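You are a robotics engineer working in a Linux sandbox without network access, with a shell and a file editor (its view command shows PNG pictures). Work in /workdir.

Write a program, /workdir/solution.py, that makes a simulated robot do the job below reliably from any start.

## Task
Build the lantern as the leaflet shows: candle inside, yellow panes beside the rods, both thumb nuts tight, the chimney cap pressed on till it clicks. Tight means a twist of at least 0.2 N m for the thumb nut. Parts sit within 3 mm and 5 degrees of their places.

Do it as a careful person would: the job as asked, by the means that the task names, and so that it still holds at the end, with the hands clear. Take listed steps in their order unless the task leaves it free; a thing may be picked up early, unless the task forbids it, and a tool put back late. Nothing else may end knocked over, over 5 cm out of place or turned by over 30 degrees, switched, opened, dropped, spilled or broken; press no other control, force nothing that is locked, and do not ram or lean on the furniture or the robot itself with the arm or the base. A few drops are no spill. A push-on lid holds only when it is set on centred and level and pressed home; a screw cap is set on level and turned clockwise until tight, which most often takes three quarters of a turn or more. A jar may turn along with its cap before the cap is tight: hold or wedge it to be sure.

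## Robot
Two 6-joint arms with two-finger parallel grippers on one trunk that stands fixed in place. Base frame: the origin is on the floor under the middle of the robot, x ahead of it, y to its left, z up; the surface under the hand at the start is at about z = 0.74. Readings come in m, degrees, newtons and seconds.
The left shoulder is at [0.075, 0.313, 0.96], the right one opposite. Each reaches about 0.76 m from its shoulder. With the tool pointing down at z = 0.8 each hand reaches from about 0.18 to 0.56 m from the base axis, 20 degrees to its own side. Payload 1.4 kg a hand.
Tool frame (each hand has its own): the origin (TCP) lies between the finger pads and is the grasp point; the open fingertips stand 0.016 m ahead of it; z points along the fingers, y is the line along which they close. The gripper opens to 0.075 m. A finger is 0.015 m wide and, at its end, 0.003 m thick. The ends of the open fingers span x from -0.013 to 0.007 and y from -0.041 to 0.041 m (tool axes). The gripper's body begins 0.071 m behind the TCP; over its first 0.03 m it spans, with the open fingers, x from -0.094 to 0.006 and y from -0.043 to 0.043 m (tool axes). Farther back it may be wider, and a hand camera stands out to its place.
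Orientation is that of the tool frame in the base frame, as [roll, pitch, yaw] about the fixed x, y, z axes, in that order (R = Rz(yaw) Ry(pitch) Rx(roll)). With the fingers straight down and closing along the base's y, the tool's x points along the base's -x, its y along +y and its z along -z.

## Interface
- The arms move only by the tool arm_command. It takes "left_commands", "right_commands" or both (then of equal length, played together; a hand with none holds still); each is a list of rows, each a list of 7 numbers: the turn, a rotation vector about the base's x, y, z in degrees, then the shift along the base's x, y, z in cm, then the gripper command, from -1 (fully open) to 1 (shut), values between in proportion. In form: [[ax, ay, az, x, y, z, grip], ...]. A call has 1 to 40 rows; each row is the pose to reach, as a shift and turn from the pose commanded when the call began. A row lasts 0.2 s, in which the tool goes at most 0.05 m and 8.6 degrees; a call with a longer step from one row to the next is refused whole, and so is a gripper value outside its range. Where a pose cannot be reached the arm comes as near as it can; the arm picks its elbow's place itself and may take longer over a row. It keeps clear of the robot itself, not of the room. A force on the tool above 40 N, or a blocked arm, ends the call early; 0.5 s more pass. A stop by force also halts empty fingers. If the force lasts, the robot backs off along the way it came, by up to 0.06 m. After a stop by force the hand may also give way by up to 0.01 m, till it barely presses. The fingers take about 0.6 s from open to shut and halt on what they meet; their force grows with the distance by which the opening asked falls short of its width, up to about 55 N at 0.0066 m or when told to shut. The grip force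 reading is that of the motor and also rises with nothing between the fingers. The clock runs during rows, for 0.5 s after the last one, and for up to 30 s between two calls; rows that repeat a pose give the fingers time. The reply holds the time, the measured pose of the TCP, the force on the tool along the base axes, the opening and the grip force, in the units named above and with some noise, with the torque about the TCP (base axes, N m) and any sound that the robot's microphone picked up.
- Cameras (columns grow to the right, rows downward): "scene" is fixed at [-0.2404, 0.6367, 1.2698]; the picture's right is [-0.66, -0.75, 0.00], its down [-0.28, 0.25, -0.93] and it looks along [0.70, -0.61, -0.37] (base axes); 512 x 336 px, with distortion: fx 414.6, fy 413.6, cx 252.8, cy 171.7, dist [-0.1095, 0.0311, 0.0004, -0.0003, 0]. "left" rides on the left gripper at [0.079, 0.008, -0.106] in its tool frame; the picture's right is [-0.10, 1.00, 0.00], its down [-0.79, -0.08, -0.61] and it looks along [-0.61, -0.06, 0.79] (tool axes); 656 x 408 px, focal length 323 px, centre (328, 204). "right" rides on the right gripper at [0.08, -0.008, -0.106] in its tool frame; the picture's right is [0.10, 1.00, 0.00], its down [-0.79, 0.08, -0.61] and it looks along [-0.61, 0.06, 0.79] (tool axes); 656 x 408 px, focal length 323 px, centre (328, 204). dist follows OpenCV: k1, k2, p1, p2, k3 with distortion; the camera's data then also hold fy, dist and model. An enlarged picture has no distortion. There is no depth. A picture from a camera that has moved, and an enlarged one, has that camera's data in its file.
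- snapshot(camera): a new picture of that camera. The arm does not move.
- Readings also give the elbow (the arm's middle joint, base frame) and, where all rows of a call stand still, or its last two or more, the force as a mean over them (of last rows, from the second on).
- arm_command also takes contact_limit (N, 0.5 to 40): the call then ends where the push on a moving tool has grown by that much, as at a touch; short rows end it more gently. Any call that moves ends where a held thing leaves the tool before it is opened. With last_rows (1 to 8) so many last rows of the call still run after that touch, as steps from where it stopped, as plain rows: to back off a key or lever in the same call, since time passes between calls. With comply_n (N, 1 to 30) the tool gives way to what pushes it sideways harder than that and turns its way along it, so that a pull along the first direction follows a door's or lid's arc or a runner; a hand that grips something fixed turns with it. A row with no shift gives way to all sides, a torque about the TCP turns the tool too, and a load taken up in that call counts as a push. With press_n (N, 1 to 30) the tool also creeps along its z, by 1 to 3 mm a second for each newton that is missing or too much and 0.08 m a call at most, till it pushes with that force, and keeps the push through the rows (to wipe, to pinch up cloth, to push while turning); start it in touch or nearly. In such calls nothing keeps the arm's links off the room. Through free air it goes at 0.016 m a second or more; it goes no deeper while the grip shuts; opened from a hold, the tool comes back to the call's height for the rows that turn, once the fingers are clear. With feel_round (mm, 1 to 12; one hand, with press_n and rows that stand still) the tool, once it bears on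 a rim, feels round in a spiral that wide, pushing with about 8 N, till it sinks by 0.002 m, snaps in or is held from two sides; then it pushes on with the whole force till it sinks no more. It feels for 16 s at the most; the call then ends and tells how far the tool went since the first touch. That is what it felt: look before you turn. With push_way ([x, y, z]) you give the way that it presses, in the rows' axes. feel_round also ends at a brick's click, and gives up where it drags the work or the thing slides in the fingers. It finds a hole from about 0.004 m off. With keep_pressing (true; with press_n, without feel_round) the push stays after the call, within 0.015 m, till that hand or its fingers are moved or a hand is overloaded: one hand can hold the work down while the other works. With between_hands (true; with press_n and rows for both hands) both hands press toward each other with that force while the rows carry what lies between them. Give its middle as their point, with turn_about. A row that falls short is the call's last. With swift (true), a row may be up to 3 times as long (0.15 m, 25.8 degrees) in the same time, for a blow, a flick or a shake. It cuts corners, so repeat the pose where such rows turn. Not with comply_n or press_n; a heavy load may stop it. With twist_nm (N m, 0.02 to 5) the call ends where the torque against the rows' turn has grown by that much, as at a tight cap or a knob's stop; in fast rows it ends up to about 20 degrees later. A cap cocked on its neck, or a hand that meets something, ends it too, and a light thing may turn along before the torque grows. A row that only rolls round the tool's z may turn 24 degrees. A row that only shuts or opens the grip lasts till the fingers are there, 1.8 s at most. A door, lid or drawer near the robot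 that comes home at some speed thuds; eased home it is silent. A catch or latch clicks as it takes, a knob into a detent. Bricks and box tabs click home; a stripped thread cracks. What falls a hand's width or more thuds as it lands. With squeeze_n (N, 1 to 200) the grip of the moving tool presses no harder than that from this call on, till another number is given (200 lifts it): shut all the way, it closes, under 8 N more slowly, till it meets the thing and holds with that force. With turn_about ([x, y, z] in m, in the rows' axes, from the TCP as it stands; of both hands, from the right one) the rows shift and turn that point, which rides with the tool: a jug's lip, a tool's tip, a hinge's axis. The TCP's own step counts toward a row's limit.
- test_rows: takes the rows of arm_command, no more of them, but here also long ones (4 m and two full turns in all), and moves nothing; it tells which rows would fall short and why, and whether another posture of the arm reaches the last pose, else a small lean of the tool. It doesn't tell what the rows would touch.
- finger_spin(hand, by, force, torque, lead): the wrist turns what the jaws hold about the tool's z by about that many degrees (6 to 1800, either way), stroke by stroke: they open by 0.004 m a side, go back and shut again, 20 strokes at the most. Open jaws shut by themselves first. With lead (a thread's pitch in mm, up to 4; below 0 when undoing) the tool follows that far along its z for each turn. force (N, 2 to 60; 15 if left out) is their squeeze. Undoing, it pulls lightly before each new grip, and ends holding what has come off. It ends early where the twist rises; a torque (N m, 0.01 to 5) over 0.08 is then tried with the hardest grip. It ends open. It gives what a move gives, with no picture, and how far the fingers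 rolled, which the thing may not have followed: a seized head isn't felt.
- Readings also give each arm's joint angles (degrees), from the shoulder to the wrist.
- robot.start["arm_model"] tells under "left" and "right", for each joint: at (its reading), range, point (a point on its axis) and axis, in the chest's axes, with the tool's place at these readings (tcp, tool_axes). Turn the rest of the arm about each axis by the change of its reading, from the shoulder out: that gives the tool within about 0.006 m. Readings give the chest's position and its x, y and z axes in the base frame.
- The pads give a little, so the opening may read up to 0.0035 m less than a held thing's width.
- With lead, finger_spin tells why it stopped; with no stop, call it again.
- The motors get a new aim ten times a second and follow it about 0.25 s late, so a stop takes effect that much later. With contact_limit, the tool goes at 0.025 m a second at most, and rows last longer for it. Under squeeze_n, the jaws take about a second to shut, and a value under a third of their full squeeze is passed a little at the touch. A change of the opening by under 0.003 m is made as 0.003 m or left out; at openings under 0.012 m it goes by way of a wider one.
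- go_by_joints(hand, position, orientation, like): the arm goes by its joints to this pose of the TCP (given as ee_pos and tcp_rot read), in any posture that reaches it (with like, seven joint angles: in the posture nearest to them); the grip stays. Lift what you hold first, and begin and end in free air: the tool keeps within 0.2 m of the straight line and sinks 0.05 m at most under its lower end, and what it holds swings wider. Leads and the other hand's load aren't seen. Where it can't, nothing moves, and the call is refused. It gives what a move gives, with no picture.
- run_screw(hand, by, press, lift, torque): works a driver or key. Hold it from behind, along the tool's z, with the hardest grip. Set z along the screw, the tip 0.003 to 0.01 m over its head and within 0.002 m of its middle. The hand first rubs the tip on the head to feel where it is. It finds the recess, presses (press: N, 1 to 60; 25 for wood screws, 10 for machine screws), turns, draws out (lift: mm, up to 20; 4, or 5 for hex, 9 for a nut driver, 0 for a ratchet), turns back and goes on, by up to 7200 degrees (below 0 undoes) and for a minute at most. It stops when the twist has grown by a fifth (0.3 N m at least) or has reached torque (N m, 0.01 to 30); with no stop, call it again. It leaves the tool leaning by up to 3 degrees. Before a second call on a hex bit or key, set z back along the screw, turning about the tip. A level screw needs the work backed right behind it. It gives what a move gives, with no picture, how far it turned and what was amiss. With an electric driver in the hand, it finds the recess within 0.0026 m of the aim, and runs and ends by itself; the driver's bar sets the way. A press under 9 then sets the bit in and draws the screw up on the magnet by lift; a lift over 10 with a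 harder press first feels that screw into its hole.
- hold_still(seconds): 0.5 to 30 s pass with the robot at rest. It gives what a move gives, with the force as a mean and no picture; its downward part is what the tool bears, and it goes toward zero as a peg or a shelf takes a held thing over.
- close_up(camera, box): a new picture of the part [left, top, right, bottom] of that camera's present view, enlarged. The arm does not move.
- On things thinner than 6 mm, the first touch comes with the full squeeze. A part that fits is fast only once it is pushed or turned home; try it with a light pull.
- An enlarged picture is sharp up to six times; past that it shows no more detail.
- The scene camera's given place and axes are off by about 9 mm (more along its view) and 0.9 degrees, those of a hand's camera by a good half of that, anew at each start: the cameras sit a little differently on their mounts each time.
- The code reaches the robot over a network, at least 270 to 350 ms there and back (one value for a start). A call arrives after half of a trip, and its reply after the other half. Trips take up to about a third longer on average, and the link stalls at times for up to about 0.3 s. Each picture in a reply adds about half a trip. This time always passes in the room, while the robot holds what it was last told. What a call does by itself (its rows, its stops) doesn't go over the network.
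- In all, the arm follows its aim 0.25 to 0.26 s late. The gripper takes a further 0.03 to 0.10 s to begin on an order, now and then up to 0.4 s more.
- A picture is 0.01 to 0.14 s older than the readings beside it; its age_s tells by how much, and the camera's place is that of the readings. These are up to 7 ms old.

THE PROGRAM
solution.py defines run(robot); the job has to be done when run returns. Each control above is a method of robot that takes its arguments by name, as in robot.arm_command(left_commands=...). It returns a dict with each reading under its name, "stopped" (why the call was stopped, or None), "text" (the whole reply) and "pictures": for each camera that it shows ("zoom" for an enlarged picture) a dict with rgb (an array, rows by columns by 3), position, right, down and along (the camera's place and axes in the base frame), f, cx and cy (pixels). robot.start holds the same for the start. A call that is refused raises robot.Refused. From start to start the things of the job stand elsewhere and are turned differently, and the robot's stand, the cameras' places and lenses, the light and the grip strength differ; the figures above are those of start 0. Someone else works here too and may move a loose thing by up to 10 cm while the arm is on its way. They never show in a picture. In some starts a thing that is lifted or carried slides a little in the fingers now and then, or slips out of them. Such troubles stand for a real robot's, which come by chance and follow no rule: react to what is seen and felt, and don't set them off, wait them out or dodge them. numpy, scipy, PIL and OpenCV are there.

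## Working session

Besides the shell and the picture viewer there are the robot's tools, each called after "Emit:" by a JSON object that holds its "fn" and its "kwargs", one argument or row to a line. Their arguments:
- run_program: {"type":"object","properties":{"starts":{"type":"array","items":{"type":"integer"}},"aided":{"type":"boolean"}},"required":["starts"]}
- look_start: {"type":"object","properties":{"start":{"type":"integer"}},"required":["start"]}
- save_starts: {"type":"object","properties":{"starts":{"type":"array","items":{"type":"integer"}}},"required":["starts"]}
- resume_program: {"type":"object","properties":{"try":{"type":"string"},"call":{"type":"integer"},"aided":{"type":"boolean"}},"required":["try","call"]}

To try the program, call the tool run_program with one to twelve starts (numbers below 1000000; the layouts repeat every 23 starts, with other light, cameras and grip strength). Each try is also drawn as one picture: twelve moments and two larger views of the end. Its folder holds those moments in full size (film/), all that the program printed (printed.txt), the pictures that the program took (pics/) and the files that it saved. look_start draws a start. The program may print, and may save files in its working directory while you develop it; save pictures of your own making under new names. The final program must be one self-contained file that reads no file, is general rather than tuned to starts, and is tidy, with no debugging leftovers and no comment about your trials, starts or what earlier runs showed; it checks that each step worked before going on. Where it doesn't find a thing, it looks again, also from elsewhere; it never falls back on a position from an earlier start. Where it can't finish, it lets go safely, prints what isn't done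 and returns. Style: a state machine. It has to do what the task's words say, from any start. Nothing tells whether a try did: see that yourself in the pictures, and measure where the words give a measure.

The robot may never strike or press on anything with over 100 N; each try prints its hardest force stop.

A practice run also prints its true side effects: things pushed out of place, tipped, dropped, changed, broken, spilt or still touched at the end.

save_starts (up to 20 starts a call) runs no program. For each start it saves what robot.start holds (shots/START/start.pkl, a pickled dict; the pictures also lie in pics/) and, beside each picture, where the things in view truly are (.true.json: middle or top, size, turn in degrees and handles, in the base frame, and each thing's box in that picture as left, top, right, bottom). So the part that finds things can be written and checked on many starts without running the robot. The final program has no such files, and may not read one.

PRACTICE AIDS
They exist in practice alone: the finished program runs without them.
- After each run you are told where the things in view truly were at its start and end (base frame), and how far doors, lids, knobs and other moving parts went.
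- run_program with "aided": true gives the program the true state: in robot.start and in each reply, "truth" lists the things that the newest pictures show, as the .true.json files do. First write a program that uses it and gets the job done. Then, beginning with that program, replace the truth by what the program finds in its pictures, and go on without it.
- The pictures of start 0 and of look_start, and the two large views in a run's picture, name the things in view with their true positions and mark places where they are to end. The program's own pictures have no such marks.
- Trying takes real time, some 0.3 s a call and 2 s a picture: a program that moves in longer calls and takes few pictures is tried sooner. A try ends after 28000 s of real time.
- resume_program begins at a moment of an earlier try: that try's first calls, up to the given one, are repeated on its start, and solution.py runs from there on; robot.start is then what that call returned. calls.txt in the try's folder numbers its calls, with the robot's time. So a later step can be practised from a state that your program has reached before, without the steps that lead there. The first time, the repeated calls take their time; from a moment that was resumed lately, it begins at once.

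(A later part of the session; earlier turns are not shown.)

Emit:
{"fn": "run_program", "kwargs": {
  "starts": [198,202,203,206],
  "aided": true
}}

```text
start 198: the program ran to its end; ended at 834 s after 303 calls; force stops 0; side effects: none; picture: runs/042_start198/film.png
truly, at the start (base frame, m): lantern base middle [0.499, -0.075, 0.813], turned -100.0 degrees; grooved post middle [0.601, 0.148, 0.812], turned -83.0 degrees; grooved post middle [0.555, 0.143, 0.812], turned -83.0 degrees; grooved post middle [0.51, 0.137, 0.812], turned -83.0 degrees; grooved post middle [0.464, 0.132, 0.812], turned -83.0 degrees; red glass pane middle [0.587, 0.253, 0.802], turned -83.0 degrees; red glass pane middle [0.541, 0.248, 0.802], turned -83.0 degrees; yellow glass pane middle [0.499, 0.242, 0.802], turned -83.0 degrees; yellow glass pane middle [0.453, 0.237, 0.802], turned -83.0 degrees; pillar candle middle [0.38, -0.184, 0.77], turned 10.0 degrees; lantern roof middle [0.595, -0.31, 0.781], turned -90.0 degrees; thumb nut middle [0.432, -0.276, 0.747], turned -155.0 degrees; thumb nut middle [0.485, -0.337, 0.757], turned 90.0 degrees; chimney cap middle [0.392, -0.426, 0.752], turned -77.0 degrees; teal t-shirt middle [0.503, 0.489, 0.772], its own corners (two of the hem, then the upper outer ends) [[0.424, 0.485, 0.741], [0.496, 0.493, 0.741], [0.552, 0.391, 0.741], [0.448, 0.566, 0.741]], the middle of its top edge [0.587, 0.466, 0.745], 20% lying open; square parts board middle [0.56, -0.31, 0.745], turned -90.0 degrees
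truly, at the end (base frame, m): lantern base middle [0.275, -0.021, 0.813], turned -102.0 degrees; grooved post middle [0.557, 0.184, 0.779], turned 97.0 degrees; grooved post middle [0.335, 0.018, 0.808], turned -102.0 degrees; grooved post middle [0.314, -0.08, 0.808], turned -102.0 degrees; grooved post middle [0.216, -0.06, 0.808], turned -12.0 degrees; red glass pane middle [0.587, 0.253, 0.802], turned -83.0 degrees; red glass pane middle [0.545, 0.25, 0.802], turned -83.0 degrees; yellow glass pane middle [0.495, 0.242, 0.802], turned -83.0 degrees; yellow glass pane middle [0.453, 0.237, 0.802], turned -83.0 degrees; pillar candle middle [0.275, -0.021, 0.794], turned -31.0 degrees; lantern roof middle [0.595, -0.31, 0.781], turned -90.0 degrees; thumb nut middle [0.437, -0.276, 0.747], turned -165.0 degrees; thumb nut middle [0.485, -0.337, 0.757], turned 90.0 degrees; chimney cap middle [0.392, -0.426, 0.752], turned -77.0 degrees; pane stand middle [0.525, 0.205, 0.757], turned -83.0 degrees; lantern leaflet middle [0.777, 0.021, 0.873], turned -93.0 degrees

start 202: the program ran to its end; ended at 545 s after 215 calls; force stops 0; side effects: none; picture: runs/042_start202/film.png
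truly, at the start (base frame, m): lantern base middle [0.481, -0.059, 0.813], turned -98.0 degrees; grooved post middle [0.628, 0.183, 0.812], turned -80.0 degrees; grooved post middle [0.582, 0.175, 0.812], turned -80.0 degrees; grooved post middle [0.537, 0.168, 0.812], turned -80.0 degrees; grooved post middle [0.492, 0.16, 0.812], turned -80.0 degrees; red glass pane middle [0.608, 0.287, 0.802], turned -80.0 degrees; red glass pane middle [0.563, 0.28, 0.802], turned -80.0 degrees; yellow glass pane middle [0.521, 0.272, 0.802], turned -80.0 degrees; yellow glass pane middle [0.475, 0.265, 0.802], turned -80.0 degrees; pillar candle middle [0.483, -0.225, 0.78], turned -160.0 degrees; lantern roof middle [0.616, -0.359, 0.781], turned 170.0 degrees; thumb nut middle [0.409, -0.28, 0.747], turned 22.0 degrees; thumb nut middle [0.479, -0.354, 0.757], turned 89.0 degrees; chimney cap middle [0.408, -0.41, 0.752], turned -93.0 degrees; teal t-shirt middle [0.503, 0.489, 0.772], its own corners (two of the hem, then the upper outer ends) [[0.424, 0.485, 0.741], [0.496, 0.493, 0.741], [0.552, 0.391, 0.741], [0.448, 0.566, 0.741]], the middle of its top edge [0.587, 0.466, 0.745], 20% lying open; square parts board middle [0.555, -0.329, 0.745], turned -91.0 degrees
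truly, at the end (base frame, m): lantern base middle [0.282, -0.019, 0.813], turned -100.0 degrees; grooved post middle [0.628, 0.183, 0.812], turned -80.0 degrees; grooved post middle [0.512, 0.077, 0.802], turned -85.0 degrees; grooved post middle [0.224, -0.06, 0.808], turned 170.0 degrees; grooved post middle [0.323, -0.077, 0.808], turned 170.0 degrees; red glass pane middle [0.608, 0.287, 0.802], turned -80.0 degrees; red glass pane middle [0.563, 0.28, 0.802], turned -80.0 degrees; yellow glass pane middle [0.521, 0.272, 0.802], turned -80.0 degrees; yellow glass pane middle [0.475, 0.265, 0.802], turned -80.0 degrees; pillar candle middle [0.282, -0.019, 0.794], turned -114.0 degrees; lantern roof middle [0.616, -0.359, 0.781], turned 170.0 degrees; thumb nut middle [0.409, -0.28, 0.747], turned 22.0 degrees; thumb nut middle [0.479, -0.354, 0.757], turned 89.0 degrees; chimney cap middle [0.408, -0.41, 0.752], turned -93.0 degrees; pane stand middle [0.548, 0.237, 0.757], turned -80.0 degrees; lantern leaflet middle [0.79, 0.022, 0.873], turned -94.0 degrees

start 203: the program ran to its end; ended at 1218 s after 497 calls; force stops 0; side effects: none; picture: runs/042_start203/film.png
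truly, at the start (base frame, m): lantern base middle [0.486, -0.028, 0.813], turned -85.0 degrees; grooved post middle [0.626, 0.181, 0.812], turned -80.0 degrees; grooved post middle [0.581, 0.173, 0.812], turned -80.0 degrees; grooved post middle [0.536, 0.165, 0.812], turned -80.0 degrees; grooved post middle [0.49, 0.157, 0.812], turned -80.0 degrees; red glass pane middle [0.606, 0.285, 0.802], turned -80.0 degrees; red glass pane middle [0.56, 0.277, 0.802], turned -80.0 degrees; yellow glass pane middle [0.518, 0.269, 0.802], turned -80.0 degrees; yellow glass pane middle [0.473, 0.261, 0.802], turned -80.0 degrees; pillar candle middle [0.372, -0.185, 0.77], turned -25.0 degrees; lantern roof middle [0.652, -0.412, 0.781], turned -118.0 degrees; thumb nut middle [0.371, -0.264, 0.747], turned 89.0 degrees; thumb nut middle [0.483, -0.359, 0.757], turned 90.0 degrees; chimney cap middle [0.452, -0.447, 0.758], turned 56.0 degrees; teal t-shirt middle [0.503, 0.489, 0.772], its own corners (two of the hem, then the upper outer ends) [[0.424, 0.485, 0.741], [0.496, 0.493, 0.741], [0.552, 0.391, 0.741], [0.448, 0.566, 0.741]], the middle of its top edge [0.587, 0.467, 0.745], 20% lying open; square parts board middle [0.558, -0.333, 0.745], turned -90.0 degrees
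truly, at the end (base frame, m): lantern base middle [0.292, -0.013, 0.813], turned -87.0 degrees; grooved post middle [0.301, -0.276, 0.802], turned -90.0 degrees; grooved post middle [0.244, -0.065, 0.808], turned -177.0 degrees; grooved post middle [0.345, -0.06, 0.808], turned -177.0 degrees; grooved post middle [0.34, 0.04, 0.808], turned -87.0 degrees; red glass pane middle [0.606, 0.285, 0.802], turned -80.0 degrees; red glass pane middle [0.56, 0.277, 0.802], turned -80.0 degrees; yellow glass pane middle [0.518, 0.27, 0.802], turned -80.0 degrees; yellow glass pane middle [0.473, 0.261, 0.802], turned -80.0 degrees; pillar candle middle [0.292, -0.012, 0.794], turned -8.0 degrees; lantern roof middle [0.652, -0.412, 0.781], turned -118.0 degrees; thumb nut middle [0.371, -0.264, 0.747], turned 89.0 degrees; thumb nut middle [0.483, -0.359, 0.757], turned 90.0 degrees; chimney cap middle [0.452, -0.447, 0.758], turned 56.0 degrees; teal t-shirt middle [0.503, 0.489, 0.772], its own corners (two of the hem, then the upper outer ends) [[0.424, 0.485, 0.741], [0.496, 0.493, 0.741], [0.552, 0.391, 0.741], [0.448, 0.566, 0.741]], the middle of its top edge [0.587, 0.467, 0.745], 20% lying open; pane stand middle [0.547, 0.234, 0.757], turned -80.0 degrees

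start 206: the program ran to its end; ended at 625 s after 253 calls; force stops 0; side effects: none; picture: runs/042_start206/film.png
truly, at the start (base frame, m): lantern base middle [0.494, 0.069, 0.813], turned -84.0 degrees; grooved post middle [0.622, 0.244, 0.812], turned -89.0 degrees; grooved post middle [0.576, 0.243, 0.812], turned -89.0 degrees; grooved post middle [0.53, 0.242, 0.812], turned -89.0 degrees; grooved post middle [0.484, 0.242, 0.812], turned -89.0 degrees; red glass pane middle [0.619, 0.35, 0.802], turned -89.0 degrees; red glass pane middle [0.573, 0.349, 0.802], turned -89.0 degrees; yellow glass pane middle [0.53, 0.348, 0.802], turned -89.0 degrees; yellow glass pane middle [0.484, 0.348, 0.802], turned -89.0 degrees; pillar candle middle [0.419, -0.093, 0.77], turned -133.0 degrees; lantern roof middle [0.64, -0.268, 0.781], turned -178.0 degrees; thumb nut middle [0.416, -0.21, 0.747], turned 98.0 degrees; thumb nut middle [0.485, -0.237, 0.757], turned 90.0 degrees; chimney cap middle [0.432, -0.37, 0.752], turned 103.0 degrees; square parts board middle [0.56, -0.21, 0.745], turned -90.0 degrees; teal t-shirt middle [0.503, 0.589, 0.772], its own corners (two of the hem, then the upper outer ends) [[0.424, 0.585, 0.741], [0.496, 0.593, 0.741], [0.552, 0.491, 0.741], [0.448, 0.666, 0.741]], the middle of its top edge [0.587, 0.566, 0.745], 20% lying open
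truly, at the end (base frame, m): lantern base middle [0.281, -0.019, 0.813], turned -84.0 degrees; grooved post middle [0.326, 0.036, 0.808], turned -174.0 degrees; grooved post middle [0.602, 0.132, 0.747], turned 6.0 degrees; grooved post middle [0.236, -0.074, 0.808], turned -174.0 degrees; grooved post middle [0.336, -0.063, 0.808], turned -174.0 degrees; red glass pane middle [0.619, 0.35, 0.802], turned -89.0 degrees; red glass pane middle [0.573, 0.349, 0.802], turned -89.0 degrees; yellow glass pane middle [0.53, 0.348, 0.802], turned -89.0 degrees; yellow glass pane middle [0.484, 0.348, 0.802], turned -89.0 degrees; pillar candle middle [0.28, -0.019, 0.794], turned -129.0 degrees; lantern roof middle [0.64, -0.268, 0.781], turned -178.0 degrees; thumb nut middle [0.416, -0.21, 0.747], turned 98.0 degrees; thumb nut middle [0.485, -0.237, 0.757], turned 90.0 degrees; chimney cap middle [0.432, -0.37, 0.752], turned 103.0 degrees; pane stand middle [0.552, 0.309, 0.757], turned -89.0 degrees; lantern leaflet middle [0.802, 0.074, 0.873], turned -93.0 degrees
```

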